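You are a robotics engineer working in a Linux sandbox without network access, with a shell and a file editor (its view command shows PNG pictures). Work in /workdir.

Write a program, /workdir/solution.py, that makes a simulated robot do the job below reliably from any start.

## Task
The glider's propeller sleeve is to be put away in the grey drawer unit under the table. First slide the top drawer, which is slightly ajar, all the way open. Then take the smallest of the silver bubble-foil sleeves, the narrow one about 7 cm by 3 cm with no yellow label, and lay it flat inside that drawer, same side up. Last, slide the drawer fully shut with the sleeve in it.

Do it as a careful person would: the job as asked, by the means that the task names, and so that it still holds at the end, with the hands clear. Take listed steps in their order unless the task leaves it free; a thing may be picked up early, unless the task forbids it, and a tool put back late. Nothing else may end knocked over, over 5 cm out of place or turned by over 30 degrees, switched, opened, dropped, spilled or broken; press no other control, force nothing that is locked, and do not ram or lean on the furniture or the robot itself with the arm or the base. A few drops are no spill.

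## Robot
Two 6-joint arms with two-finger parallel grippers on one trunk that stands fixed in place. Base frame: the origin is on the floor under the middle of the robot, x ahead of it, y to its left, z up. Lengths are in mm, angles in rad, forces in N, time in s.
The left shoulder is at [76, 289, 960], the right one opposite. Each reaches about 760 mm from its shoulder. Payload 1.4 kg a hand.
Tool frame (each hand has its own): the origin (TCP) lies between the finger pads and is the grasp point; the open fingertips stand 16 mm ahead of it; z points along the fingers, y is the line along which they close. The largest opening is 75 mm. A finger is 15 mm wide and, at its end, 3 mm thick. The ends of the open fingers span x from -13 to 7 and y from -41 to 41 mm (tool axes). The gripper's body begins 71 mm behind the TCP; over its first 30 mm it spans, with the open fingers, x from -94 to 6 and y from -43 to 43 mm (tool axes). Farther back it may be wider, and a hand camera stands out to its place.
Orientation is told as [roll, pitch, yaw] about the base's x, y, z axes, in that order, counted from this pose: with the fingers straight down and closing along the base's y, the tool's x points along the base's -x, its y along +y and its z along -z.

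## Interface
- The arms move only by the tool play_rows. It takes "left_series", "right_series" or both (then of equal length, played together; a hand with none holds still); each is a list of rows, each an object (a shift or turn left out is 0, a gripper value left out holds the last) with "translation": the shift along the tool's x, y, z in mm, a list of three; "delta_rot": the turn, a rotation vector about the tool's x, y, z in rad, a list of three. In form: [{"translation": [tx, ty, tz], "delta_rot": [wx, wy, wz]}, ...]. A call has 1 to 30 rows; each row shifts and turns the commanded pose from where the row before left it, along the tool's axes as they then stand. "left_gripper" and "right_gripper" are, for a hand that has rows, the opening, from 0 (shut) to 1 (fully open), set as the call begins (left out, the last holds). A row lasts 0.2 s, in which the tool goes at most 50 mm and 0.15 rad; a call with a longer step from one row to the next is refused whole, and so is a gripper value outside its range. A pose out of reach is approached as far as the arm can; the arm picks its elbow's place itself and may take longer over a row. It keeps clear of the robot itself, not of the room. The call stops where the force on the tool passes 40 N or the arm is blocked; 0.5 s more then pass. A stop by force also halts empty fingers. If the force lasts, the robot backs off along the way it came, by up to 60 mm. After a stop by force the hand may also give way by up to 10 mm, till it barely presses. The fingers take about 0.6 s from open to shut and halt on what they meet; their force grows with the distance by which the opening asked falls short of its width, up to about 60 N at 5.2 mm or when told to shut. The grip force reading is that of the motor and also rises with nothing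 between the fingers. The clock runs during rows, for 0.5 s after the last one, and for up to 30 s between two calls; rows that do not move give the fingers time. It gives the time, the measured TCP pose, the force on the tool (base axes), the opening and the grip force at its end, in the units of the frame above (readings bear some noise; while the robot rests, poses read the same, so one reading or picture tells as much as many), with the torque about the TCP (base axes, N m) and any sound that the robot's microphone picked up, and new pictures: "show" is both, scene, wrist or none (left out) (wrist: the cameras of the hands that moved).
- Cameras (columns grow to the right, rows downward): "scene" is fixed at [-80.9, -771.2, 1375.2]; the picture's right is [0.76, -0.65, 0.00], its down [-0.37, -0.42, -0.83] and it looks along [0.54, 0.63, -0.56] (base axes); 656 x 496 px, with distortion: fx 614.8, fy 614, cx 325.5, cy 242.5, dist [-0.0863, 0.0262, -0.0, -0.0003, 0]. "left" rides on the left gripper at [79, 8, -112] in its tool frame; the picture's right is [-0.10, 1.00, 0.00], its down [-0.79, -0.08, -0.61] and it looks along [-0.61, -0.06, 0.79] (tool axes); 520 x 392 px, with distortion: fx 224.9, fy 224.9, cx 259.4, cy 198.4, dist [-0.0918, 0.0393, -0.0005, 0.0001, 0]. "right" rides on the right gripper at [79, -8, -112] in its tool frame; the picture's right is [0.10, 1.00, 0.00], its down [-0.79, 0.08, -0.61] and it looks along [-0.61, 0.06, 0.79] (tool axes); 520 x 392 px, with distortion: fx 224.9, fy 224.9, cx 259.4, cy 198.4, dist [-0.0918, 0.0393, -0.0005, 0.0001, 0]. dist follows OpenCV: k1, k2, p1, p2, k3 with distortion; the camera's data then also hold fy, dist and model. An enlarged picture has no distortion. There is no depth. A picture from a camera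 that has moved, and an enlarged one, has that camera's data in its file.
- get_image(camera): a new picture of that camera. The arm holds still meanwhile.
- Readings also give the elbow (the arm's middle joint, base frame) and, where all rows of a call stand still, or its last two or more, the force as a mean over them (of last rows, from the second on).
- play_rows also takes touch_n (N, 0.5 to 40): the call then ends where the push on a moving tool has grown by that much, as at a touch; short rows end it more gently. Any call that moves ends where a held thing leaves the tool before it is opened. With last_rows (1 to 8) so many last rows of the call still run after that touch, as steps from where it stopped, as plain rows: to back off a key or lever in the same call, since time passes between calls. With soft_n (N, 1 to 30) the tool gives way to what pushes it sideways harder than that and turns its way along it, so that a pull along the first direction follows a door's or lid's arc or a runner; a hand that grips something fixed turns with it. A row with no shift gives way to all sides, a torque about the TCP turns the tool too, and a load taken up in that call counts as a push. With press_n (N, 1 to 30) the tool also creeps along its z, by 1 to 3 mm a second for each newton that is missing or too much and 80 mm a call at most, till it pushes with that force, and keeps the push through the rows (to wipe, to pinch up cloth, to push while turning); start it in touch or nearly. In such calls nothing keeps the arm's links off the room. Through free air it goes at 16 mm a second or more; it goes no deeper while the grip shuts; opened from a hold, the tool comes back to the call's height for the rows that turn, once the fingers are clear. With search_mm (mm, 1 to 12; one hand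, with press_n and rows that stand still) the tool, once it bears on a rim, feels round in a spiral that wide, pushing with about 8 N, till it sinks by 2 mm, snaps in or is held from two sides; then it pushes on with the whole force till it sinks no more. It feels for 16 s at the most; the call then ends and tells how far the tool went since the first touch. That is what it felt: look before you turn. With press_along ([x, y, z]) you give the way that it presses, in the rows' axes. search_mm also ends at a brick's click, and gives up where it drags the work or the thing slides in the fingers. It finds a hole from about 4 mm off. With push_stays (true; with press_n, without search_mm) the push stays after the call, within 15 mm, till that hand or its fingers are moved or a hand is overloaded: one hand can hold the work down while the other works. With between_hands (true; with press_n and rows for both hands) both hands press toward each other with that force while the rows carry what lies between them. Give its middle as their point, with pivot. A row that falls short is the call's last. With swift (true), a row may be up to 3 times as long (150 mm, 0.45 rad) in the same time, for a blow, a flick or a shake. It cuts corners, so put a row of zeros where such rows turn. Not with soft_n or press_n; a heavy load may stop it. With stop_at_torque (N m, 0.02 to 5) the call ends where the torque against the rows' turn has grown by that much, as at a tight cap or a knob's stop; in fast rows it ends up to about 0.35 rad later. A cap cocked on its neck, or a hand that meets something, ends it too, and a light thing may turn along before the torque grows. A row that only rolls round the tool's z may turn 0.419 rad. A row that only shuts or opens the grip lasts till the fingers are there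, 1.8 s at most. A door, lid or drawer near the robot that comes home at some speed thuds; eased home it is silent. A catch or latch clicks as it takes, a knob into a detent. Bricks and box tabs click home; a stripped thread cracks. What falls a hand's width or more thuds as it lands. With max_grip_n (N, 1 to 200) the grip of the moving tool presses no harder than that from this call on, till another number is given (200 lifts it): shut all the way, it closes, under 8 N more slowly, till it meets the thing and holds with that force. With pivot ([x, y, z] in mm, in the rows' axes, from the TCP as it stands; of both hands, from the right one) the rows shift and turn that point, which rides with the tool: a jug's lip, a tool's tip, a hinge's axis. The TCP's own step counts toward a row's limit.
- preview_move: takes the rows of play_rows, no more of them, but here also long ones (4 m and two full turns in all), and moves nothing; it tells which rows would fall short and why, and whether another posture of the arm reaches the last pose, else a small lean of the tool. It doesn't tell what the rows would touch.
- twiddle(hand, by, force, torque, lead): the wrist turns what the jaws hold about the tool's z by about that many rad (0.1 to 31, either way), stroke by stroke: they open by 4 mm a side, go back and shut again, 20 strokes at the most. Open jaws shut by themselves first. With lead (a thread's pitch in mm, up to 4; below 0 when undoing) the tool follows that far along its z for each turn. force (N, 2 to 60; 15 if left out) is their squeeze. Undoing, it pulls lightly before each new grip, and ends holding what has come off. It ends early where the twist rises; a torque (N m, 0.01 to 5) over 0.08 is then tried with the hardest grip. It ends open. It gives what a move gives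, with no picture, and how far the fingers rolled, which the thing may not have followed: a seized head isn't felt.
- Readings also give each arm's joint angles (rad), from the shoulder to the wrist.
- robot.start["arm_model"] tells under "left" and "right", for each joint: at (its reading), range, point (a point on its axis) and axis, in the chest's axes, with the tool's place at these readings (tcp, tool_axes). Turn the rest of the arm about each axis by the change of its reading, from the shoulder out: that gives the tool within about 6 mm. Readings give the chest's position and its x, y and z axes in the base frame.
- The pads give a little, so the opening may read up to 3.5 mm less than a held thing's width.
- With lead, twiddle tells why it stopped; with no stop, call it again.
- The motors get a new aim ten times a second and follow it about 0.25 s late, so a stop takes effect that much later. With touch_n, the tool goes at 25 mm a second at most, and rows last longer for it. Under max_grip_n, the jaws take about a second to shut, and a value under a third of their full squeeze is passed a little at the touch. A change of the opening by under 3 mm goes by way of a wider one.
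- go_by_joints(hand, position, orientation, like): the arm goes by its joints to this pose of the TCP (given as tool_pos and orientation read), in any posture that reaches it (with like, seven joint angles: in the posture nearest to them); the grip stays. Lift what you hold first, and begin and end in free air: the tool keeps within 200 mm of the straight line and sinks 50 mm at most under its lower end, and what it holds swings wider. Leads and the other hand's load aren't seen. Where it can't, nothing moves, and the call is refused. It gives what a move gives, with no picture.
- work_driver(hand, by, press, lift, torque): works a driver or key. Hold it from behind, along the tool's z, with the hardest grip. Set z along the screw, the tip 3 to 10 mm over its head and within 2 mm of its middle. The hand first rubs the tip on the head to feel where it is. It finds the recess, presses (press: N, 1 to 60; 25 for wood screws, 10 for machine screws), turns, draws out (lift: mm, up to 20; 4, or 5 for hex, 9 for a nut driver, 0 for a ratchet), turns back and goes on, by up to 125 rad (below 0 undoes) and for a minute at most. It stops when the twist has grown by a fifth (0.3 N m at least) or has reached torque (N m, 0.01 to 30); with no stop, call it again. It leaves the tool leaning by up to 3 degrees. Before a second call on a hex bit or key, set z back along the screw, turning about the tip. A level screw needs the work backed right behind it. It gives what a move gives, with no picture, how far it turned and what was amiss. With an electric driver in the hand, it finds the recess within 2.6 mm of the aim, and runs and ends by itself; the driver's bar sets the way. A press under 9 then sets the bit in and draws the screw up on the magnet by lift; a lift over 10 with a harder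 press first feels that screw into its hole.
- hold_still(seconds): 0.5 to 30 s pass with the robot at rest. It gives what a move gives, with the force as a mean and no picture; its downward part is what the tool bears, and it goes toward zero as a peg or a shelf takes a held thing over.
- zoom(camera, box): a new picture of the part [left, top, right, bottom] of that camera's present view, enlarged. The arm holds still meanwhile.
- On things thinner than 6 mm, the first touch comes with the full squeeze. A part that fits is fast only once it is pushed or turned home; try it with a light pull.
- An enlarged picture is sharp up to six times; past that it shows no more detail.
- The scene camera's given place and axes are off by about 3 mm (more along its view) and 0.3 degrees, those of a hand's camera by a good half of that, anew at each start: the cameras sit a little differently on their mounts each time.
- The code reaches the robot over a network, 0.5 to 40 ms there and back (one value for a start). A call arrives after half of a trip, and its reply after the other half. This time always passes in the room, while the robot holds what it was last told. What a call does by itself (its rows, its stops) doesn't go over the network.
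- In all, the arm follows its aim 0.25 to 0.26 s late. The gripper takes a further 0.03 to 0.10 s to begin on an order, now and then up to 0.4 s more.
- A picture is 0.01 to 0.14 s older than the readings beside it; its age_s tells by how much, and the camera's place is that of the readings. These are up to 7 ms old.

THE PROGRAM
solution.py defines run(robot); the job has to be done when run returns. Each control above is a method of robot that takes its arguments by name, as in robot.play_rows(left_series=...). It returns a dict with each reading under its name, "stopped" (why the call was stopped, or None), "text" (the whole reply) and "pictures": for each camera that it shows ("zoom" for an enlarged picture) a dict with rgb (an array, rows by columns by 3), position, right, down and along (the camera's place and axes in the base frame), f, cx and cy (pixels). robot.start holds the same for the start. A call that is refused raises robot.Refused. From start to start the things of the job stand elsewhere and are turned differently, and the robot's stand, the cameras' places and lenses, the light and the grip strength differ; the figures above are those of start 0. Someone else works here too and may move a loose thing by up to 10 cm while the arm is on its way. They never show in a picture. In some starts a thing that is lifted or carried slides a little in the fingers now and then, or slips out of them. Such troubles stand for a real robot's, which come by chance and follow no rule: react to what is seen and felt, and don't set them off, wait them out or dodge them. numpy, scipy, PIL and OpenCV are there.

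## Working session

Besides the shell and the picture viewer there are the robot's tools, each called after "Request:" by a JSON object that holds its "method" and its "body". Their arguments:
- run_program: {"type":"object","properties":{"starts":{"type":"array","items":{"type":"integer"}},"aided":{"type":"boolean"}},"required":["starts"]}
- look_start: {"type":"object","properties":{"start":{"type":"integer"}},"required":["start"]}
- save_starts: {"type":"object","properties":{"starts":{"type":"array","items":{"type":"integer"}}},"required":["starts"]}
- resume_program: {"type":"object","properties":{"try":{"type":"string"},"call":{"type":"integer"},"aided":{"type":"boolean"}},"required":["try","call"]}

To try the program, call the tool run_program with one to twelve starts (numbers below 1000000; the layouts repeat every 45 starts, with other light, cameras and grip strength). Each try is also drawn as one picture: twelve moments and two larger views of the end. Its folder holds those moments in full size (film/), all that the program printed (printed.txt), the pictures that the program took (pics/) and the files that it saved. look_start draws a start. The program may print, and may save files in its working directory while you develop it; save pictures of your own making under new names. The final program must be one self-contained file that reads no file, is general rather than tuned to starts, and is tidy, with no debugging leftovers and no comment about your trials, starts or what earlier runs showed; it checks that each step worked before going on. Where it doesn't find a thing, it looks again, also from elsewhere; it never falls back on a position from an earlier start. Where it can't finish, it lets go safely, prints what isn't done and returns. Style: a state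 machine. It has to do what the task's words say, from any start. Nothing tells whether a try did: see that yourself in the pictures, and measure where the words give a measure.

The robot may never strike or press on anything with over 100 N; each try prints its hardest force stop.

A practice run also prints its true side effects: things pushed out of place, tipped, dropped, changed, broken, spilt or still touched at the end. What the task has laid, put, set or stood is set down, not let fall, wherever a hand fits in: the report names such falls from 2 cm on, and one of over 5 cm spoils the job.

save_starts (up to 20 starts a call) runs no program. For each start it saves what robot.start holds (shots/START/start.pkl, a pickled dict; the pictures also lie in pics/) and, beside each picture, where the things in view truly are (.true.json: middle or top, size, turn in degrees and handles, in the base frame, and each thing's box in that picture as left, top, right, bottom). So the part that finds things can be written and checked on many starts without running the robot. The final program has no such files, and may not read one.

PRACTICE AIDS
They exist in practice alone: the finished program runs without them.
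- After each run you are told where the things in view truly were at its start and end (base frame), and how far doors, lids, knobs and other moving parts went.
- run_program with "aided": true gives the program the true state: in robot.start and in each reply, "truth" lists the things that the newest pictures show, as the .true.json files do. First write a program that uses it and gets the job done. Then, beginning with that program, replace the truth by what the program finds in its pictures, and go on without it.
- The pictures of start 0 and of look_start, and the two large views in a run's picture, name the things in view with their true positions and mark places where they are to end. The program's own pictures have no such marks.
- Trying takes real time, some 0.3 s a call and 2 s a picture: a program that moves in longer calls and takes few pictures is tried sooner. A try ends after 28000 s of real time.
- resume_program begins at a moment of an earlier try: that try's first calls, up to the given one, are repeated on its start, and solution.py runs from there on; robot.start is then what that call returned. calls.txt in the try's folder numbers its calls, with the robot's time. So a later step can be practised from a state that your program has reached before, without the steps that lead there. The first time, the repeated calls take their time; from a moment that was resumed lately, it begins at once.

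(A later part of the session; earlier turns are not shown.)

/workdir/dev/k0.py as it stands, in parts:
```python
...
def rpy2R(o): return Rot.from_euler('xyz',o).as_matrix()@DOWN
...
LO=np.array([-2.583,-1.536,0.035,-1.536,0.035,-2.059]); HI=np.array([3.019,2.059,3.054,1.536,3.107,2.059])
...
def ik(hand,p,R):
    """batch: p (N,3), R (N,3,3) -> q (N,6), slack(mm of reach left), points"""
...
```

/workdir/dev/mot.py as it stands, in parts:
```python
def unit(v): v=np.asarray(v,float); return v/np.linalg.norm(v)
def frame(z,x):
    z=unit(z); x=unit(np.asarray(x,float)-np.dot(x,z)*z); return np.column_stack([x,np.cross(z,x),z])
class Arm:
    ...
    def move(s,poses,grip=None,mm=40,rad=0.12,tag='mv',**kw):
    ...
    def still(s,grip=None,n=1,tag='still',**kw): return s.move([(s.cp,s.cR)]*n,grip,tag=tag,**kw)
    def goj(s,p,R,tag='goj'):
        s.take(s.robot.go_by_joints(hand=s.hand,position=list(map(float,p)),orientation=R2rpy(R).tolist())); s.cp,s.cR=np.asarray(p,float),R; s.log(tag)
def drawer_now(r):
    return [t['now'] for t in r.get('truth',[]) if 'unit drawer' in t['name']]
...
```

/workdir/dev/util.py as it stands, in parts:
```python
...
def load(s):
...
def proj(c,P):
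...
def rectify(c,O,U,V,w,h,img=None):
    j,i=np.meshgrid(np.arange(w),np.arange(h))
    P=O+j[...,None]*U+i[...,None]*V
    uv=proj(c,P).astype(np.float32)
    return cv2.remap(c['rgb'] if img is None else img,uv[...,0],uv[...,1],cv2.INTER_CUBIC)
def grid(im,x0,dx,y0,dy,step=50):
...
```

Request:
{"method": "run_program", "body": {"starts": [0], "aided": true}}

```text
start 0: the program crashed; ended at 18 s after 19 calls; force stops 0; side effects: drawers drawer4 is still touched; picture: runs/006_start0/film.png
truly, at the start (base frame, mm): top table drawer unit drawer middle [837.0, -140.0, 588.0], slid to 40.0 (shut 0.0, open 445.0); padded propeller sleeve middle [661.0, 233.0, 804.0], turned -7.0 degrees
truly, at the end (base frame, mm): top table drawer unit drawer middle [687.0, -140.0, 588.0], slid to 190.0 (shut 0.0, open 445.0); padded propeller sleeve middle [661.0, 233.0, 804.0], turned -7.0 degrees; top table drawer unit drawer inside top [748.0, -140.0, 578.0], turned -90.0 degrees; pencil middle [587.0, -129.0, 582.0], turned -87.0 degrees; pliers middle [727.0, -193.0, 586.0], turned -102.0 degrees; vice screw bar middle [130.0, 605.0, 896.0], turned to -0.0 degrees (shut 0.0, open 200.0); measuring cup middle [410.0, 795.0, 880.0], turned -90.0 degrees
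truly, parts that move: top table drawer unit drawer slides from 0 (shut) to 445 (open) mm: 40 at the start, 40 to 190 on the way, 190 at the end; vice screw bar turns from 0 (shut) to 200 (open) degrees: -0 at the start, -0 to -0 on the way, -0 at the end; second table drawer unit drawer slides from 0 (shut) to 445 (open) mm: 0 at the start, 0 to 0 on the way, 0 at the end; third table drawer unit drawer slides from 0 (shut) to 445 (open) mm: 0 at the start, 0 to 0 on the way, 0 at the end; calibrate button slides from 0 (shut) to 2 (open) mm: -0 at the start, -0 to -0 on the way, -0 at the end
524553320105087, -0.6586122184301373, 0.006396801035540795], [-0.6586243037857682, 0.7524718906509803, 0.0002832716918095984], [-0.004999979166692708, -0.0039999393335793665, -0.999979500136708]]
(array([ 0.27,  1.42,  1.52, -0.57,  1.38,  1.76]), np.float64(102.12182922626334))
(array([ 0.45,  1.48,  1.32, -0.39,  1.26, -1.24]), np.float64(73.3042316958809))
goj t=8.0 p=[ 535.3 -137.3  678.1] err=[4.  2.7 6.4] rot=[ 0.4 -0.7  0.5] F=[0.2, 0.4, 3.2] w=75.0 gf=0.2 q=[ 0.32  1.06  2.02 -0.72  1.78  1.79] stop=None []
still t=8.9 p=[ 535.2 -138.4  677.2] err=[3.9 1.6 5.5] rot=[ 0.3 -0.6  0.1] F=[0.8, 0.2, 2.0] w=37.0 gf=0.1 q=[ 0.32  1.06  2.03 -0.72  1.79  1.8 ] stop=None []
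mv t=9.9 p=[ 577.3 -137.4  638.3] err=[3.6 2.6 9. ] rot=[ 0.4 -1.  -0.4] F=[-4.2, 0.1, 4.9] w=37.0 gf=0.1 q=[ 0.29  1.26  1.75 -0.65  1.78  1.78] stop=None []
mv t=11.2 p=[ 602.4 -139.6  610.6] err=[3.2 0.4 6.8] rot=[ 0.2 -0.9 -0.4] F=[-5.0, -0.8, 4.9] w=37.0 gf=0.0 q=[ 0.27  1.39  1.55 -0.58  1.77  1.77] stop=None []
[40.0, 0.0, 0.0]
still t=13.0 p=[ 598.1 -140.7  605.3] err=[-1.1 -0.7  1.5] rot=[ 0.3  0.7 -0.4] F=[-0.3, 0.5, 1.8] w=12.4 gf=29.0 q=[ 0.27  1.4   1.55 -0.56  1.76  1.77] stop=None []
[40.0, 0.0, 0.0]
mv t=14.2 p=[ 567.8 -138.6  605.5] err=[8.6 1.4 1.7] rot=[ 1.9 -1.3 -1. ] F=[7.5, 2.4, -2.6] w=11.9 gf=26.5 q=[ 0.29  1.37  1.72 -0.74  1.77  1.81] stop=None []
[69.2, 0.0, 0.0]
mv t=15.4 p=[ 527.4 -139.   605.6] err=[8.2 1.  1.8] rot=[ 1.9 -1.3 -1. ] F=[4.4, 0.7, -0.7] w=11.9 gf=26.4 q=[ 0.32  1.34  1.9  -0.88  1.79  1.83] stop=None []
[109.2, 0.0, 0.0]
mv t=16.5 p=[ 486.5 -139.2  605.2] err=[7.3 0.8 1.4] rot=[ 1.9 -1.1 -1. ] F=[3.7, 0.8, 0.9] w=11.9 gf=26.9 q=[ 0.36  1.32  2.06 -1.02  1.81  1.86] stop=None []
[149.6, 0.0]
mv t=17.7 p=[ 443.5 -140.4  604.8] err=[ 4.3 -0.4  1. ] rot=[ 1.5 -0.1 -1.3] F=[4.1, 0.0, -0.2] w=12.0 gf=26.7 q=[ 0.41  1.32  2.21 -1.13  1.85  1.9 ] stop=None []
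Traceback (most recent call last):
  File "solution.py", line 101, in run
    A.move([(A.cp+[-40,0,0],R)],mm=15,show='scene'); print(drawer_now(A.r))
                                                           ~~~~~~~~~~^^^^^
  File "solution.py", line 71, in drawer_now
    return [t['now'] for t in r.get('truth',[]) if 'unit drawer' in t['name']]
            ~^^^^^^^
KeyError: 'now'
```

```bash
cd /workdir/dev && ls ../runs/006_start0/pics | grep png | tr '\n' ' ' && cat > geo3.py <<'EOF'
from util import *
import glob
run='/workdir/runs/006_start0'
sn=[l[5:] for l in open(run+'/printed.txt') if l.startswith('SNAP')]
fs=sorted(glob.glob(run+'/pics/*zoom.png'))
out=[]
for k,(l,f) in enumerate(zip(sn,fs)):
    p,R=eval(l.replace('] [[','],[[')); p=np.array(p);R=np.array(R)
    c=json.load(open(f[:-3]+'json')); c['rgb']=np.array(Image.open(f).convert('RGB'))
    U=R[:,0] if k<2 else R[:,1]
    O=p-130*U-280*R[:,2]-(0 if k<2 else 30)*R[:,0]
    im=rectify(c,O,U*0.5,R[:,2]*0.5,480,640)
    im=(255*(im/255)**0.5).astype(np.uint8)
    out.append(grid(im,-130,.5,-280,.5,20))
Image.fromarray(np.hstack(out)).save('/tmp/a.png')
EOF
python3 geo3.py; sed -i "s/if 'unit drawer' in t\['name'\]\]/if t['name']=='top table drawer unit drawer']/" mot.py
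```

```text
000_left.png 000_right.png 000_scene.png 003_zoom.png 005_zoom.png 008_zoom.png 010_zoom.png 012_right.png 012_scene.png 013_right.png 013_scene.png 014_right.png 014_scene.png 015_zoom.png 016_right.png 016_scene.png 017_scene.png 018_scene.png 019_scene.png 020_scene.png 
```

View /tmp/a.png

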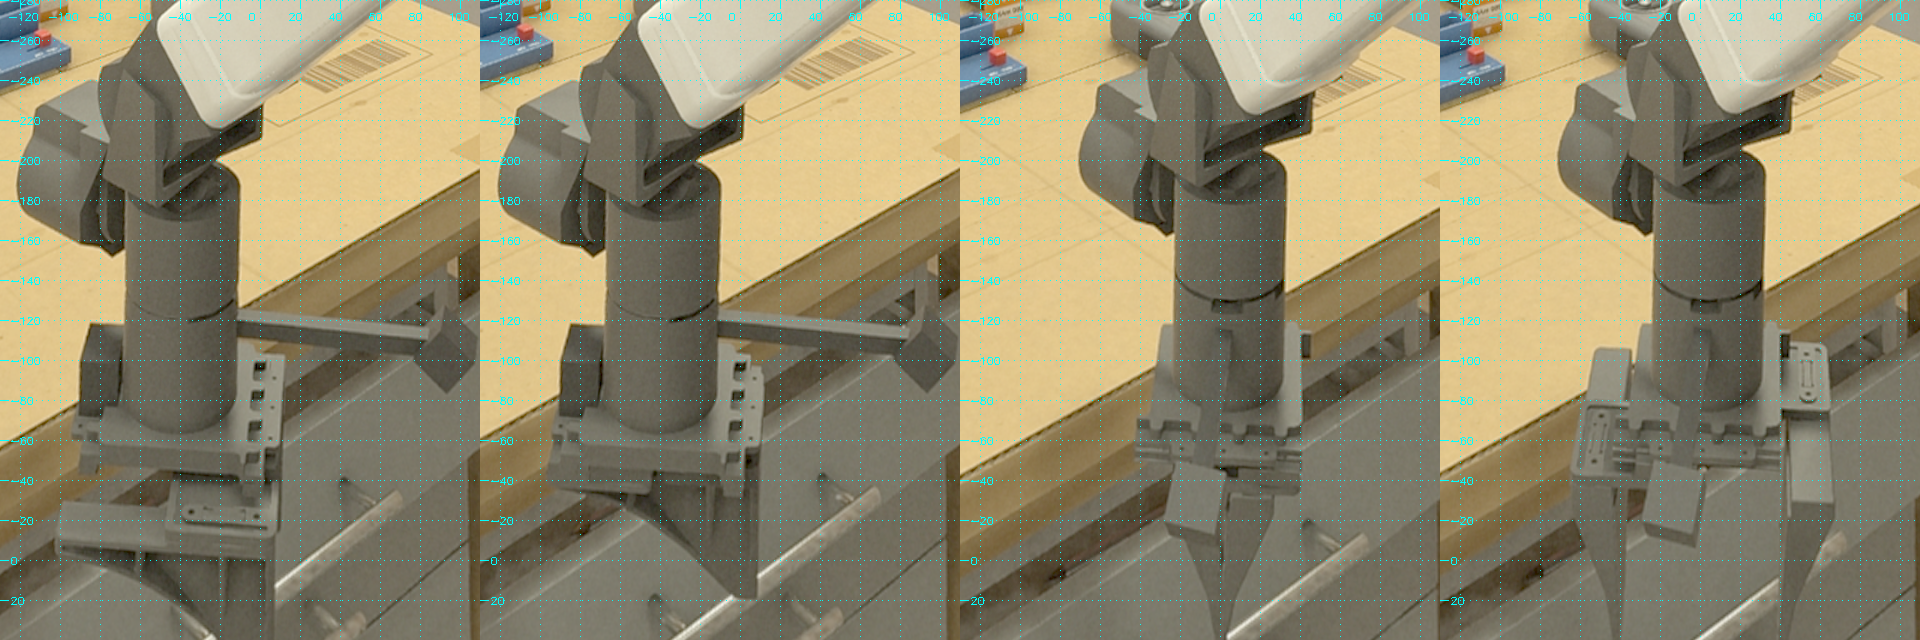

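```bash
cd /workdir/dev && cat > e1.py <<'EOF'
def run(robot):
    A=Arm(robot,'right'); B=Arm(robot,'left')
    B.goj([300,400,1000],rpy2R([0,-0.3,0.3]))
    c=robot.start['pictures']['scene']
    def snap():
        q=A.p-110*A.R[:,2]-20*A.R[:,0]-c['position']; u=c['cx']+c['f']*(q@c['right'])/(q@c['along']); v=c['cy']+c['f']*(q@c['down'])/(q@c['along'])
        robot.zoom(camera='scene',box=[max(0,int(u-150)),max(0,int(v-150)),min(656,int(u+150)),min(496,int(v+150))]); print('SNAP',A.p.tolist(),A.R.tolist())
    p=np.array([480,-400,900.]); v=unit(p-c['position'])
    z=frame(v,[0.3,-1,-0.6])[:,0]
    for x in (np.cross(v,z),-np.cross(v,z),-v,v):
        R=frame(z,x); q,sl,_=ik('right',p,R); print(q,sl)
        if (q>LO).all() and (q<HI).all():
            try: A.goj(p,R); A.still(0.5); snap()
            except robot.Refused as e: print(e)
    A.goj([400,-200,900],rpy2R([0,-0.5,0]))
    h=np.array([602,-140,601.]); a=np.radians(45); z=np.array([np.cos(a),0,-np.sin(a)])
    R=frame(z,[0,-1,0])
    A.goj(h-100*z,R); A.still(0.5,show='both')
    A.move([(h-4*z,R)],mm=10,show='both'); print(drawer_now(A.r))
    A.still(0,max_grip_n=30)
    A.move([(A.cp+[-180,0,0],R)],mm=15,show='scene'); print(drawer_now(A.r))
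    A.still(0.4)
    A.move([(A.cp-30*z,R)],show='both')
    A.move([(A.cp+[0,0,120],R)],show='both')
    R=frame([0,0,-1],[0,-1,0])
    x0=602-175+75
    A.move([(np.array([x0,-140,740]),R)],grip=0,show='both')
    A.move([(np.array([x0,-140,650]),R)],show='both',touch_n=10)
    for k in range(6):
        a=np.radians(4*(k+1)); R=frame([-np.sin(a),0,-np.cos(a)],[0,-1,0])
        A.move([(A.cp+[-47,0,0],R)],mm=12,show='scene'); print(drawer_now(A.r))
    A.still(n=3)
    A.move([(A.cp+[30,0,30],R)],show='both')
    A.move([(A.cp+[50,0,80],R)],show='both')
    A.move([(np.array([420,-140,790]),rpy2R([0,0.3,0]))],grip=1,show='both')
    robot.zoom(camera='scene',box=[150,230,550,496])
    A.move([(np.array([420,-140,850]),rpy2R([0,0.3,0]))],grip=1,show='both')
    print(A.r['truth'])
EOF
cat k0.py mot.py e1.py > ../solution.py
```

```text
(no output)
```

Request:
{"method": "run_program", "body": {"starts": [0], "aided": true}}

```text
start 0: the program ran to its end; ended at 39 s after 30 calls; force stops 0; side effects: none; picture: runs/007_start0/film.png
truly, at the start (base frame, mm): top table drawer unit drawer middle [837.0, -140.0, 588.0], slid to 40.0 (shut 0.0, open 445.0); padded propeller sleeve middle [661.0, 233.0, 804.0], turned -7.0 degrees
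truly, at the end (base frame, mm): top table drawer unit drawer middle [673.0, -140.0, 588.0], slid to 204.0 (shut 0.0, open 445.0); padded propeller sleeve middle [661.0, 233.0, 804.0], turned -7.0 degrees; top table drawer unit drawer inside top [734.0, -140.0, 578.0], turned -90.0 degrees; vice screw bar middle [130.0, 605.0, 896.0], turned to -0.0 degrees (shut 0.0, open 200.0); pencil middle [573.0, -129.0, 582.0], turned -87.0 degrees; pliers middle [713.0, -193.0, 586.0], turned -102.0 degrees; measuring cup middle [410.0, 795.0, 880.0], turned -90.0 degrees
truly, parts that move: top table drawer unit drawer slides from 0 (shut) to 445 (open) mm: 40 at the start, 39.8 to 204 on the way, 204 at the end; vice screw bar turns from 0 (shut) to 200 (open) degrees: -0 at the start, -0 to -0 on the way, -0 at the end; second table drawer unit drawer slides from 0 (shut) to 445 (open) mm: 0 at the start, 0 to 0 on the way, 0 at the end; third table drawer unit drawer slides from 0 (shut) to 445 (open) mm: 0 at the start, 0 to 0 on the way, 0 at the end; calibrate button slides from 0 (shut) to 2 (open) mm: -0 at the start, -0 to -0 on the way, -0 at the end
.82  1.46 -1.05] stop=None []
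[204.0]
mv t=27.9 p=[ 313.2 -143.4  742.9] err=[-0.3 -4.7 -3.7] rot=[-0.4  0.5  0.3] F=[5.9, 2.2, -4.3] w=0.0 gf=40.6 q=[ 0.59  0.76  1.84  0.79  1.42 -1.  ] stop=None []
[204.0]
mv t=29.3 p=[ 266.5 -144.4  743.1] err=[ 0.  -5.7 -3.5] rot=[-0.2  0.5  0.1] F=[-0.9, -1.1, -0.2] w=0.0 gf=40.6 q=[ 0.65  0.7   1.98  0.76  1.36 -0.95] stop=None []
[204.0]
mv t=30.8 p=[ 218.8 -143.8  744.2] err=[-0.7 -5.1 -2.4] rot=[-0.1  0.5  0.3] F=[-1.4, -0.3, 0.9] w=0.0 gf=40.8 q=[ 0.72  0.65  2.1   0.72  1.29 -0.9 ] stop=None []
[204.0]
still t=31.9 p=[ 218.6 -143.5  744.3] err=[-0.9 -4.8 -2.3] rot=[-0.1  0.5  0.3] F=[1.1, 0.8, -1.0] w=0.0 gf=40.5 q=[ 0.72  0.65  2.1   0.72  1.29 -0.9 ] stop=None []
mv t=32.9 p=[ 246.7 -141.4  770.7] err=[-2.8 -2.7 -5.9] rot=[ 0.2  1.1 -0.1] F=[-1.7, -0.5, -1.7] w=0.0 gf=40.1 q=[ 0.67  0.64  1.98  0.88  1.3  -0.95] stop=None []
mv t=34.0 p=[ 298.2 -141.5  849.5] err=[-1.3 -2.8 -7.1] rot=[ 0.2  1.2 -0.1] F=[-1.6, -0.3, -1.5] w=0.0 gf=41.0 q=[ 0.58  0.6   1.66  1.26  1.33 -1.03] stop=None []
mv t=37.6 p=[ 421.6 -140.7  793.1] err=[ 1.6 -0.7  3.1] rot=[ 1.  -0.1  0.6] F=[3.8, 0.8, -0.1] w=74.8 gf=0.0 q=[0.34 1.11 0.97 1.34 1.46 0.31] stop=None []
mv t=38.6 p=[ 418.8 -142.5  840.8] err=[-1.2 -2.5 -9.2] rot=[0.5 1.4 0.5] F=[-5.2, -2.4, -2.6] w=74.8 gf=0.3 q=[0.33 1.07 0.86 1.51 1.46 0.3 ] stop=None []
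[{'name': 'top table drawer unit drawer', 'centre': [673.0, -140.0, 588.0], 'handles': [[438.0, -140.0, 601.0]], 'moves': 'slides', 'axis': [-1.0, 0.0, 0.0], 'now': 204.0, 'shut_open': [0.0, 445.0]}, {'name': 'padded propeller sleeve', 'centre': [661.0, 233.0, 804.0], 'size': [73.0, 32.0, 9.0], 'yaw': -7.0, 'tilt': 0, 'foot_top_z': [800.0, 809.0]}, {'name': 'top table drawer unit drawer inside', 'top': [734.0, -140.0, 578.0], 'size': [461.0, 456.0], 'yaw': -90.0}, {'name': 'vice screw bar', 'centre': [130.0, 605.0, 896.0], 'handles': [[130.0, 603.0, 896.0]], 'moves': 'turns', 'axis': [0.0, -1.0, 0.0], 'pivot': [130.0, 621.0, 896.0], 'now': -0.0, 'shut_open': [0.0, 200.0]}, {'name': 'pencil', 'centre': [573.0, -129.0, 582.0], 'size': [172.0, 8.0, 8.0], 'yaw': -87.0, 'tilt': 0, 'foot_top_z': [578.0, 586.0]}, {'name': 'pliers', 'centre': [713.0, -193.0, 586.0], 'size': [173.0, 40.0, 16.0], 'yaw': -102.0, 'tilt': 1, 'foot_top_z': [577.0, 595.0], 'handles': [[728.0, -155.0, 585.0]]}, {'name': 'measuring cup', 'centre': [410.0, 795.0, 880.0], 'size': [64.0, 62.0, 60.0], 'yaw': -90.0, 'tilt': 0, 'foot_top_z': [850.0, 910.0]}]
```

```bash
cd /workdir/dev && grep -v SNAP ../runs/007_start0/printed.txt | sed -n 1,32p | cut -c1-330; sed -i "s/006_start0/007_start0/; s/U=R\[:,0\] if k<2 else R\[:,1\]/V=(p-c['position']); side=abs(V@R[:,1])>abs(V@R[:,0]); U=R[:,0] if side else R[:,1]/; s/0 if k<2 else 30/0 if side else 30/;s/480,640/500,660/" geo3.py; python3 geo3.py; ls ../runs/007_start0/pics | grep png | tr '\n' ' '
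```

```text
goj t=1.4 p=[ 301.2  400.6 1000.1] err=[1.2 0.6 0.1] rot=[0.1 0.2 0.2] F=[5.0, 1.6, 3.3] w=75.0 gf=0.0 q=[-0.4  -0.15  1.87  1.12  1.55 -0.09] stop=None []
[0.09 0.61 1.61 0.67 0.49 0.58] 116.7898231627488
goj t=2.6 p=[ 482.9 -397.9  905.3] err=[2.9 2.1 5.3] rot=[ 0.2 -0.9  0.3] F=[0.8, 1.6, 3.1] w=75.0 gf=0.0 q=[0.09 0.59 1.61 0.67 2.65 0.58] stop=None []
still t=3.5 p=[ 481.1 -398.6  903.7] err=[1.1 1.4 3.7] rot=[ 0.2 -0.4  0.2] F=[-2.7, -0.4, 1.3] w=38.0 gf=0.1 q=[0.09 0.6  1.61 0.67 2.65 0.58] stop=None []
[ 0.15  0.56  1.97  0.48  0.47 -2.43] 180.53325032225217
[ 0.15  0.74  1.62  0.65  0.47 -0.85] 117.6379378706252
goj t=4.8 p=[ 481.1 -400.6  904.5] err=[ 1.1 -0.6  4.5] rot=[ 0.5 -0.5 -0.1] F=[-5.5, -2.7, 1.0] w=38.0 gf=0.0 q=[ 0.15  0.73  1.61  0.66  2.66 -0.85] stop=None []
still t=5.6 p=[ 481.1 -400.6  904.5] err=[ 1.1 -0.6  4.5] rot=[ 0.6 -0.6 -0.2] F=[-1.6, -0.6, 1.9] w=38.0 gf=0.0 q=[ 0.15  0.73  1.61  0.66  2.66 -0.84] stop=None []
[0.07 0.4  1.96 0.5  0.49 2.12] 179.3624660409369
goj t=6.8 p=[ 402.5 -200.9  899.5] err=[ 2.5 -0.9 -0.5] rot=[-0.2 -0.1 -0.1] F=[2.9, 1.6, 2.0] w=38.0 gf=0.0 q=[0.32 0.1  2.07 0.48 1.73 0.28] stop=None []
goj t=8.2 p=[ 528.6 -140.9  670.9] err=[-2.7 -0.9 -0.8] rot=[ 0.3  0.7 -0.1] F=[-2.3, -1.7, 2.5] w=38.0 gf=0.0 q=[ 0.52  1.11  1.85 -0.53  1.92 -1.18] stop=None []
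still t=9.0 p=[ 528.5 -140.8  670.8] err=[-2.8 -0.8 -0.9] rot=[0.3 0.7 0. ] F=[-1.3, -1.3, 1.3] w=38.0 gf=0.2 q=[ 0.52  1.11  1.85 -0.53  1.92 -1.18] stop=None []
mv t=11.5 p=[ 601.  -138.3  609.7] err=[1.8 1.7 5.9] rot=[ 0.3 -0.7 -0.5] F=[-4.6, -1.8, 4.2] w=38.0 gf=0.0 q=[ 0.45  1.45  1.35 -0.41  1.89 -1.23] stop=None []
[40.0]
still t=13.8 p=[ 595.7 -139.5  603.4] err=[-3.5  0.5 -0.4] rot=[ 0.4  1.  -0.4] F=[0.1, 1.4, 2.7] w=12.3 gf=29.0 q=[ 0.45  1.45  1.36 -0.38  1.88 -1.22] stop=None []
mv t=16.8 p=[ 428.3 -138.4  603.3] err=[ 9.1  1.6 -0.5] rot=[ 2.5 -1.5 -0.7] F=[4.7, -0.6, -0.8] w=11.8 gf=26.7 q=[ 0.68  1.31  2.08 -0.95  2.03 -1.03] stop=None []
[203.9]
still t=17.7 p=[ 420.8 -140.8  599.9] err=[ 1.6 -0.8 -3.9] rot=[ 0.9  0.1 -0.4] F=[0.3, -0.2, -2.7] w=29.8 gf=0.1 q=[ 0.69  1.31  2.09 -0.91  2.03 -1.03] stop=None []
mv t=18.4 p=[ 398.5 -141.4  620.6] err=[ 0.5 -1.4 -4.4] rot=[-0.   0.4  0.1] F=[0.9, -0.1, -5.8] w=29.8 gf=0.2 q=[ 0.74  1.22  2.21 -0.92  2.06 -1.  ] stop=None []
mv t=19.6 p=[ 399.5 -139.7  741.5] err=[ 1.5  0.3 -3.5] rot=[-0.   0.4  0.1] F=[2.8, 1.2, -6.0] w=29.8 gf=0.2 q=[ 0.74  0.7   2.41 -0.59  2.06 -0.99] stop=None []
mv t=21.6 p=[ 502.2 -138.4  746.6] err=[0.2 1.6 6.6] rot=[-0.2 -0.7 -0.2] F=[-3.4, -0.7, 1.2] w=0.0 gf=40.2 q=[ 0.44  1.08  1.13  0.93  1.58 -1.13] stop=None []
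mv t=22.4 p=[ 501.5 -138.7  746.6] err=[-0.5  1.3 96.6] rot=[-0.4 -0.2 -0.2] F=[-3.6, -1.1, -0.1] w=0.0 gf=40.8 q=[ 0.44  1.09  1.11  0.94  1.58 -1.13] stop=stopped in row 1 (right hand): the force on the tool changed by as much as was asked; the commanded pose now lies on the row's line, as far along as the tool got ["stopped i
mv t=23.8 p=[ 454.9 -143.6  741.1] err=[ 0.4 -4.9 -5.5] rot=[-0.5  0.7  0.2] F=[6.0, 2.8, -0.8] w=0.0 gf=40.6 q=[ 0.46  0.99  1.33  0.9   1.54 -1.11] stop=None []
[204.0]
mv t=25.2 p=[ 407.1 -145.4  743. ] err=[-0.4 -6.7 -3.6] rot=[-0.2  0.8  0.2] F=[-1.5, -2.7, 0.0] w=0.0 gf=40.5 q=[ 0.49  0.9   1.53  0.86  1.5  -1.09] stop=None []
[204.0]
mv t=26.6 p=[ 360.3 -143.6  742. ] err=[-0.2 -4.9 -4.6] rot=[-0.2  0.7  0.3] F=[5.5, 1.6, -3.1] w=0.0 gf=40.7 q=[ 0.54  0.82  1.69  0.82  1.46 -1.05] stop=None []
[204.0]
mv t=27.9 p=[ 313.2 -143.4  742.9] err=[-0.3 -4.7 -3.7] rot=[-0.4  0.5  0.3] F=[5.9, 2.2, -4.3] w=0.0 gf=40.6 q=[ 0.59  0.76  1.84  0.79  1.42 -1.  ] stop=None []
[204.0]
mv t=29.3 p=[ 266.5 -144.4  743.1] err=[ 0.  -5.7 -3.5] rot=[-0.2  0.5  0.1] F=[-0.9, -1.1, -0.2] w=0.0 gf=40.6 q=[ 0.65  0.7   1.98  0.76  1.36 -0.95] stop=None []
[204.0]
000_left.png 000_right.png 000_scene.png 004_zoom.png 008_zoom.png 011_right.png 011_scene.png 012_right.png 012_scene.png 014_scene.png 016_right.png 016_scene.png 017_right.png 017_scene.png 018_right.png 018_scene.png 019_right.png 019_scene.png 020_scene.png 021_scene.png 022_scene.png 023_scene.png 024_scene.png 025_scene.png 027_right.png 027_scene.png 028_right.png 028_scene.png 029_right.png 029_scene.png 030_zoom.png 031_right.png 031_scene.png 
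```

View /tmp/a.png

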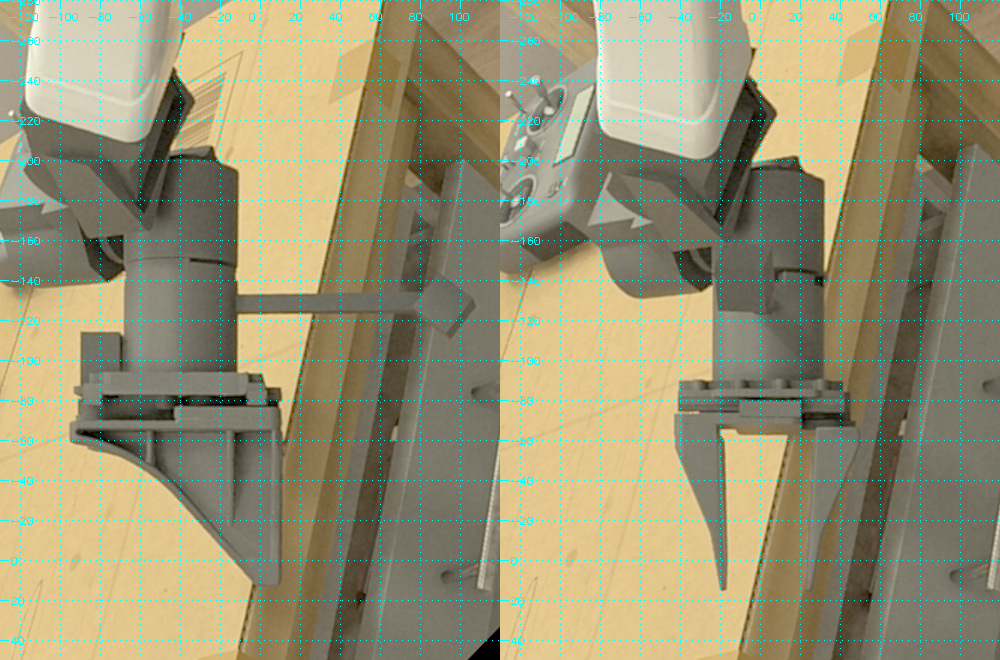

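```bash
cd /workdir/runs/007_start0/pics && grep -o 'stopped in row.*' ../printed.txt | cut -c1-700; python3 -c "
from PIL import Image
W=Image.new('RGB',(1696,900))
g=lambda f:Image.open(f).point(lambda v:255*(v/255)**0.6)
W.paste(g('030_zoom.png'),(0,0));W.paste(g('014_scene.png'),(0,404));W.paste(g('029_right.png'),(656,0));W.paste(g('031_right.png'),(1176,0));W.paste(g('011_right.png'),(656,400));W.paste(g('012_right.png'),(1176,400));W.save('/tmp/a.png')"
```

```text
stopped in row 1 (right hand): the force on the tool changed by as much as was asked; the commanded pose now lies on the row's line, as far along as the tool got ["stopped in row 1 (right hand): the force on the tool changed by as much as was asked; the commanded pose now lies on the row's line, as far along as the tool got"]
```

View /tmp/a.png

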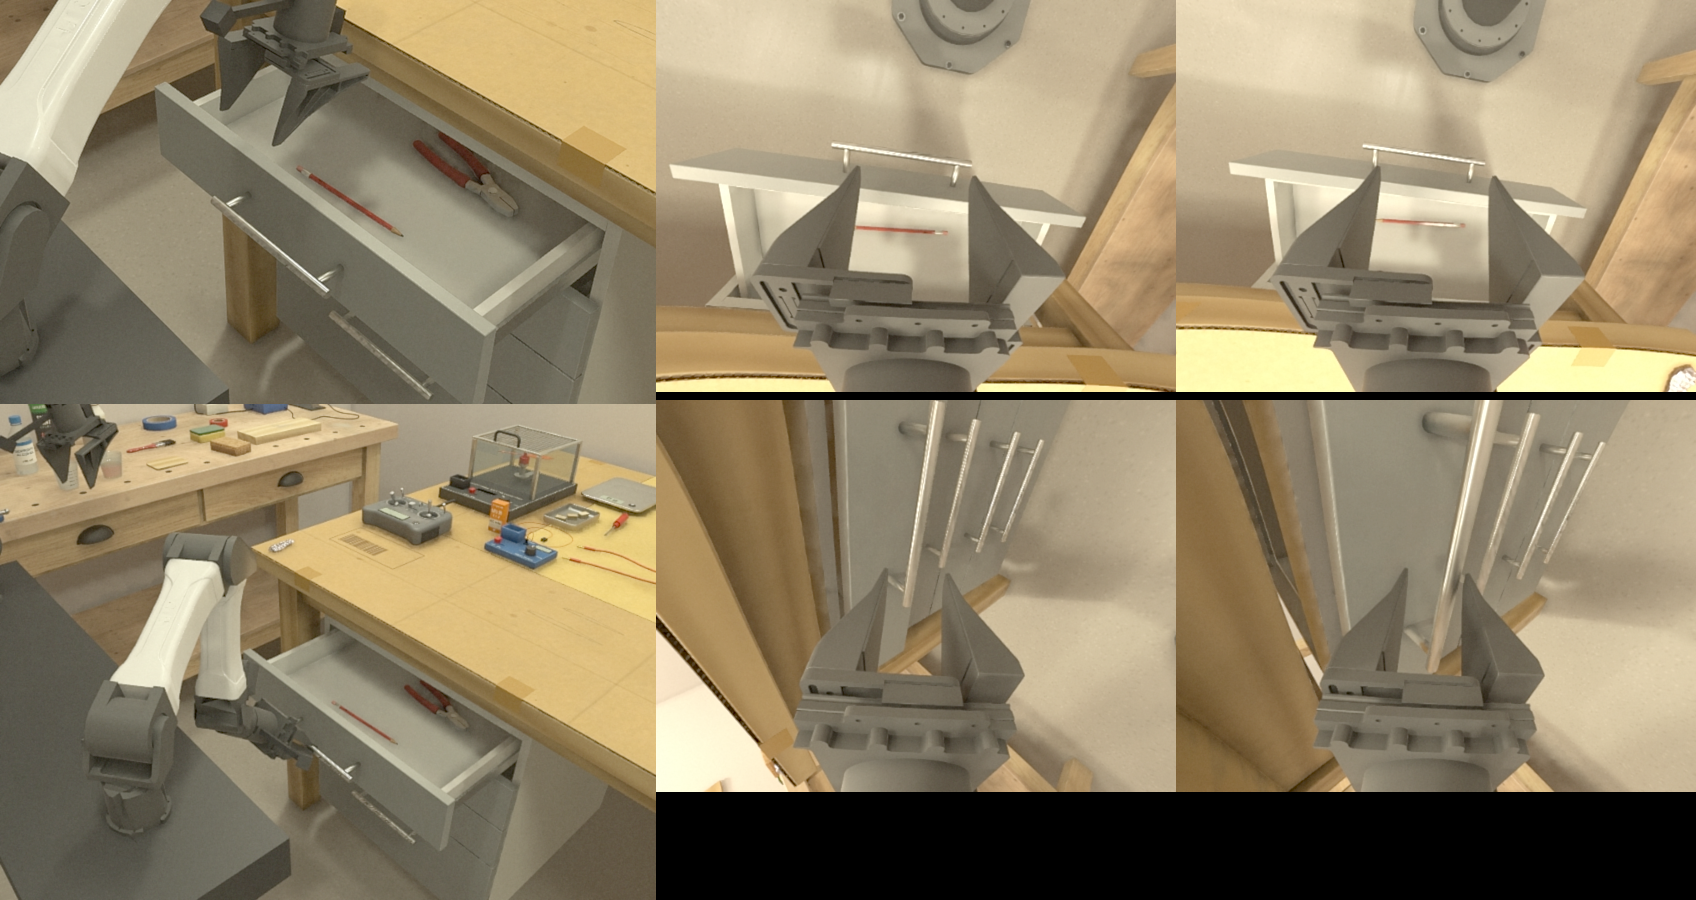

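```bash
cd /workdir/dev && cat >> util.py <<'EOF'
def pic(f):
    c=json.load(open(f[:-3]+'json')); c['rgb']=np.array(Image.open(f).convert('RGB')); return c
def wire(im,c,lo,hi,R=np.eye(3),o=np.zeros(3),col=(255,0,0),sc=1):
    import itertools
    C=np.array(list(itertools.product(*zip(lo,hi))),float)
    for i in range(8):
        for j in range(i):
            if bin(i^j).count('1')==1:
                P=np.linspace(C[i],C[j],12)@R.T+o
                uv=(proj(c,P)+0.5)*sc-0.5
                cv2.polylines(im,[np.round(uv*16).astype(np.int32)],False,col,1,cv2.LINE_AA,4)
EOF
cat > geo4.py <<'EOF'
from util import *
c=pic('/workdir/runs/007_start0/pics/030_zoom.png')
im=cv2.resize((255*(c['rgb']/255)**0.6).astype(np.uint8),None,fx=2,fy=2,interpolation=cv2.INTER_CUBIC)
o=np.array([438,-140,0.])
wire(im,c,[31,-275,547],[50,275,657],o=o,sc=2)
wire(im,c,[66,-230,578],[524,230,640],o=o,sc=2,col=(0,255,0))
wire(im,c,[0,-98,601],[0,98,601],o=o,sc=2,col=(0,0,255))
wire(im,c,[8,-500,760],[8,420,800],o=np.array([602,-140,0]),sc=2,col=(0,0,255))
Image.fromarray(im).save('/tmp/a.png')
EOF
python3 geo4.py
```

```text
(no output)
```

View /tmp/a.png

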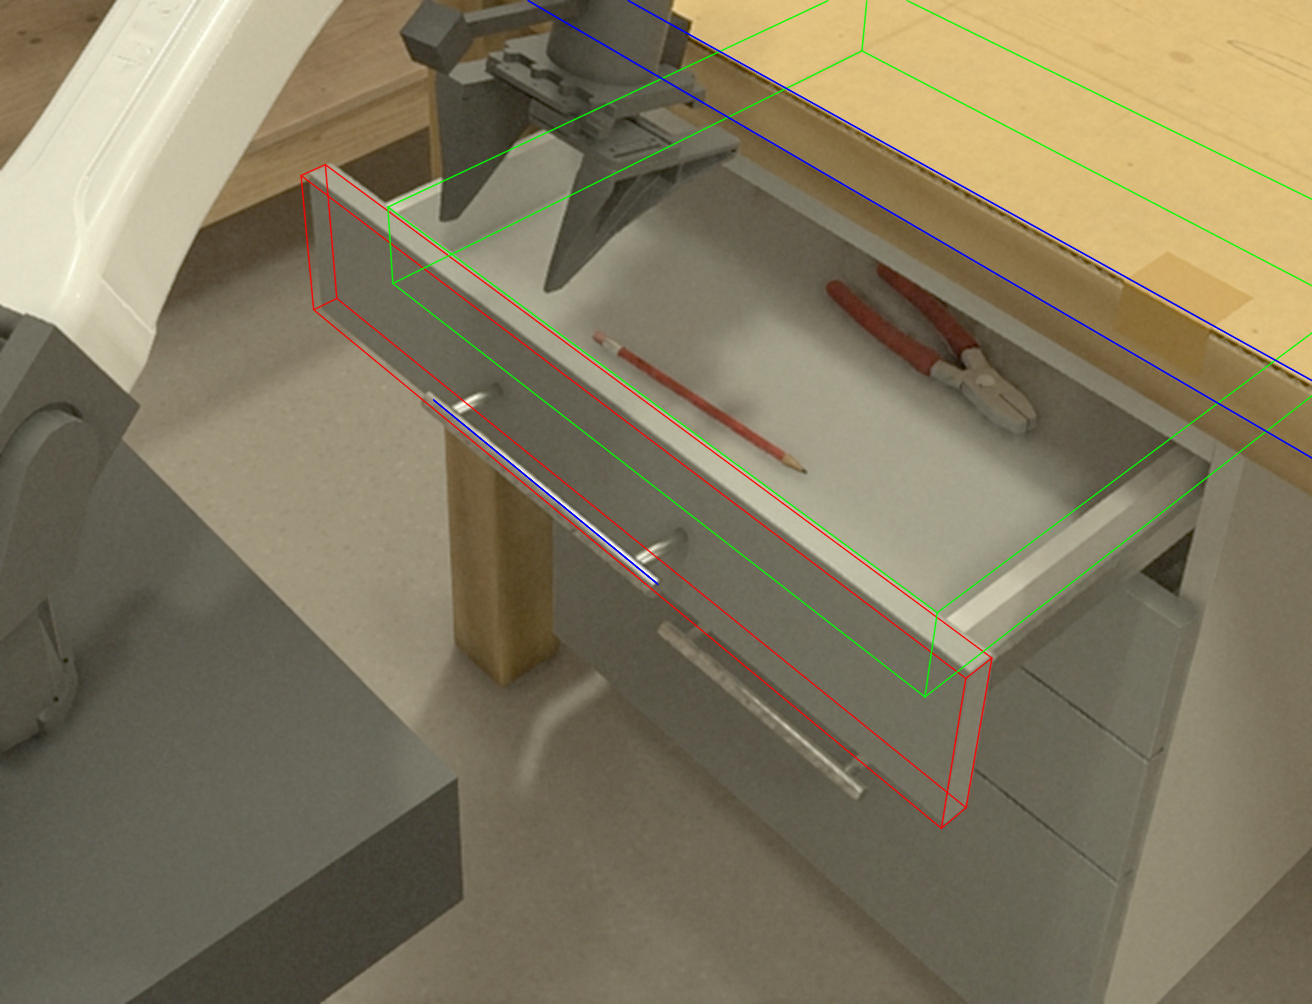

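```bash
cd /workdir/dev && cat > geo5.py <<'EOF'
from util import *
def draw(c,R,o,off=0):
    im=(255*(c['rgb']/255)**0.7).astype(np.uint8).copy()
    wire(im,c,[31-off,-275,657],[50-off,275,657],R,o)
    for z,x in ((601,-off),(488,40),(375,40),(262,40)): wire(im,c,[x,-98,z],[x,98,z],R,o,col=(0,255,0))
    wire(im,c,[8,-500,800],[8,420,800],R,o,col=(0,0,255))
    return im
ims=[]
for s in (0,1,3):
    d,R,o,S,T=load(s)
    for h in ('left','right'): ims.append(draw(d['pictures'][h],R,o))
d,R,o,S,T=load(0)
for f,off in (('011',0),('012',0),('029',164)): ims.append(draw(pic(f'/workdir/runs/007_start0/pics/{f}_right.png'),R,o,off))
Image.fromarray(np.vstack([np.hstack(ims[i:i+3]) for i in (0,3,6)])).save('/tmp/a.png')
EOF
python3 geo5.py
```

```text
/workdir/dev/util.py:54: RuntimeWarning: invalid value encountered in cast
  cv2.polylines(im,[np.round(uv*16).astype(np.int32)],False,col,1,cv2.LINE_AA,4)
```

View /tmp/a.png

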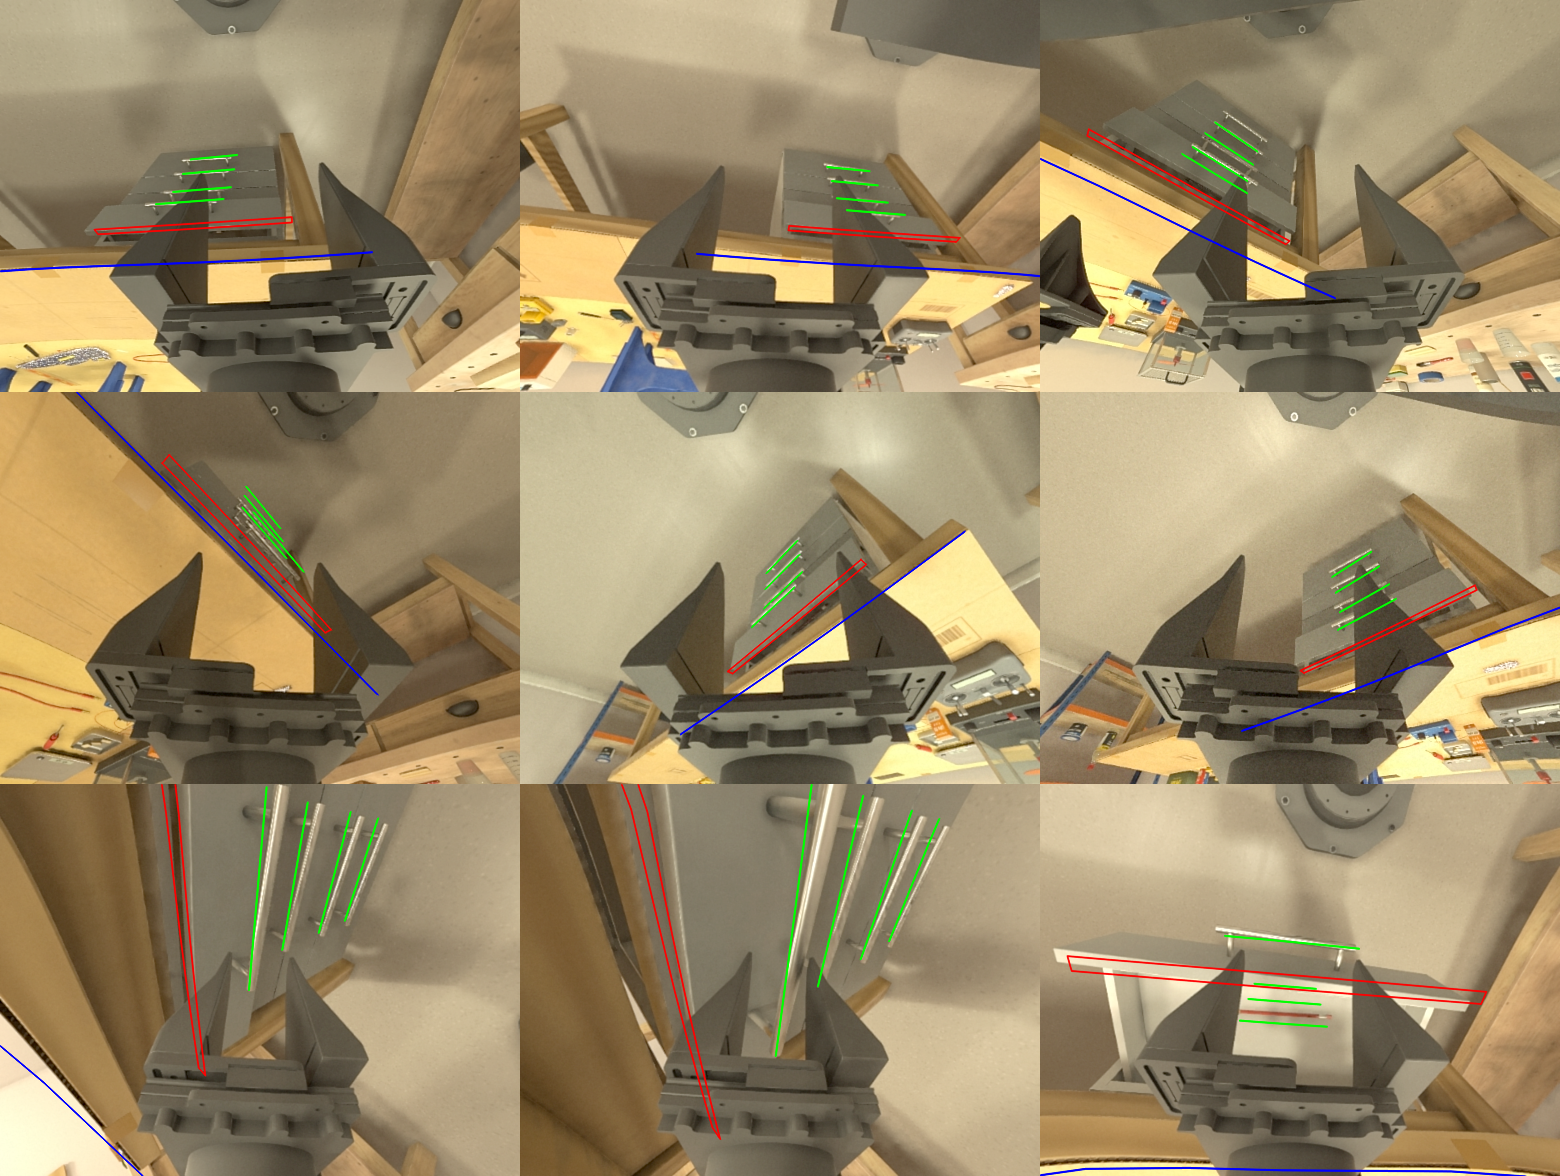

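```bash
cd /workdir/dev && cat > geo6.py <<'EOF'
from util import *
ims=[]
for s in (17,10,13):
    d,R,o,S,T=load(s); c=d['pictures']['scene']
    im=(255*(c['rgb']/255)**0.5).astype(np.uint8).copy()
    wire(im,c,[-78,-430,815],[170,430,860])
    for z in (200,500,800):
        a=np.linspace(0,6.3,40); uv=proj(c,np.stack([60*np.cos(a),60*np.sin(a),0*a+z],1)); cv2.polylines(im,[uv.astype(np.int32)],False,(0,255,0))
    wire(im,c,[35,325,0],[100,390,760],R,o,col=(0,0,255))
    ims.append(im)
Image.fromarray(np.hstack(ims)).save('/tmp/a.png')
EOF
python3 geo6.py
```

```text
(no output)
```

View /tmp/a.png

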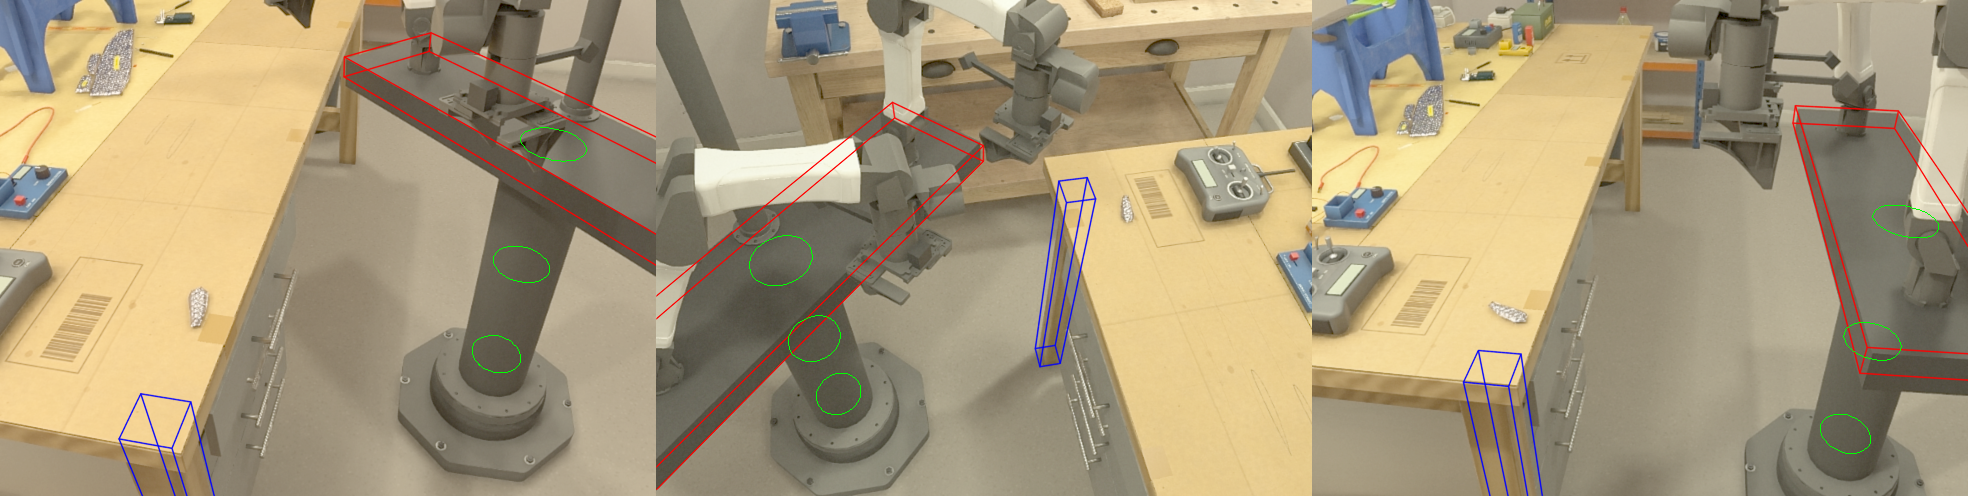

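Request:
{"method": "save_starts", "body": {"starts": [45,46,47,48,49,50,51,52,53,54,55,56,57,58,59,60,61,62,63,64]}}

```text
shots/45: start.pkl, pics/000_scene.true.json, pics/000_right.true.json, pics/000_left.true.json
shots/46: start.pkl, pics/000_scene.true.json, pics/000_right.true.json, pics/000_left.true.json
shots/47: start.pkl, pics/000_scene.true.json, pics/000_right.true.json, pics/000_left.true.json
shots/48: start.pkl, pics/000_scene.true.json, pics/000_right.true.json, pics/000_left.true.json
shots/49: start.pkl, pics/000_scene.true.json, pics/000_right.true.json, pics/000_left.true.json
shots/50: start.pkl, pics/000_scene.true.json, pics/000_right.true.json, pics/000_left.true.json
shots/51: start.pkl, pics/000_scene.true.json, pics/000_right.true.json, pics/000_left.true.json
shots/52: start.pkl, pics/000_scene.true.json, pics/000_right.true.json, pics/000_left.true.json
shots/53: start.pkl, pics/000_scene.true.json, pics/000_right.true.json, pics/000_left.true.json
shots/54: start.pkl, pics/000_scene.true.json, pics/000_right.true.json, pics/000_left.true.json
shots/55: start.pkl, pics/000_scene.true.json, pics/000_right.true.json, pics/000_left.true.json
shots/56: start.pkl, pics/000_scene.true.json, pics/000_right.true.json, pics/000_left.true.json
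shots/57: start.pkl, pics/000_scene.true.json, pics/000_right.true.json, pics/000_left.true.json
shots/58: start.pkl, pics/000_scene.true.json, pics/000_right.true.json, pics/000_left.true.json
shots/59: start.pkl, pics/000_scene.true.json, pics/000_right.true.json, pics/000_left.true.json
shots/60: start.pkl, pics/000_scene.true.json, pics/000_right.true.json, pics/000_left.true.json
shots/61: start.pkl, pics/000_scene.true.json, pics/000_right.true.json, pics/000_left.true.json
shots/62: start.pkl, pics/000_scene.true.json, pics/000_right.true.json, pics/000_left.true.json
shots/63: start.pkl, pics/000_scene.true.json, pics/000_right.true.json, pics/000_left.true.json
shots/64: start.pkl, pics/000_scene.true.json, pics/000_right.true.json, pics/000_left.true.json
```

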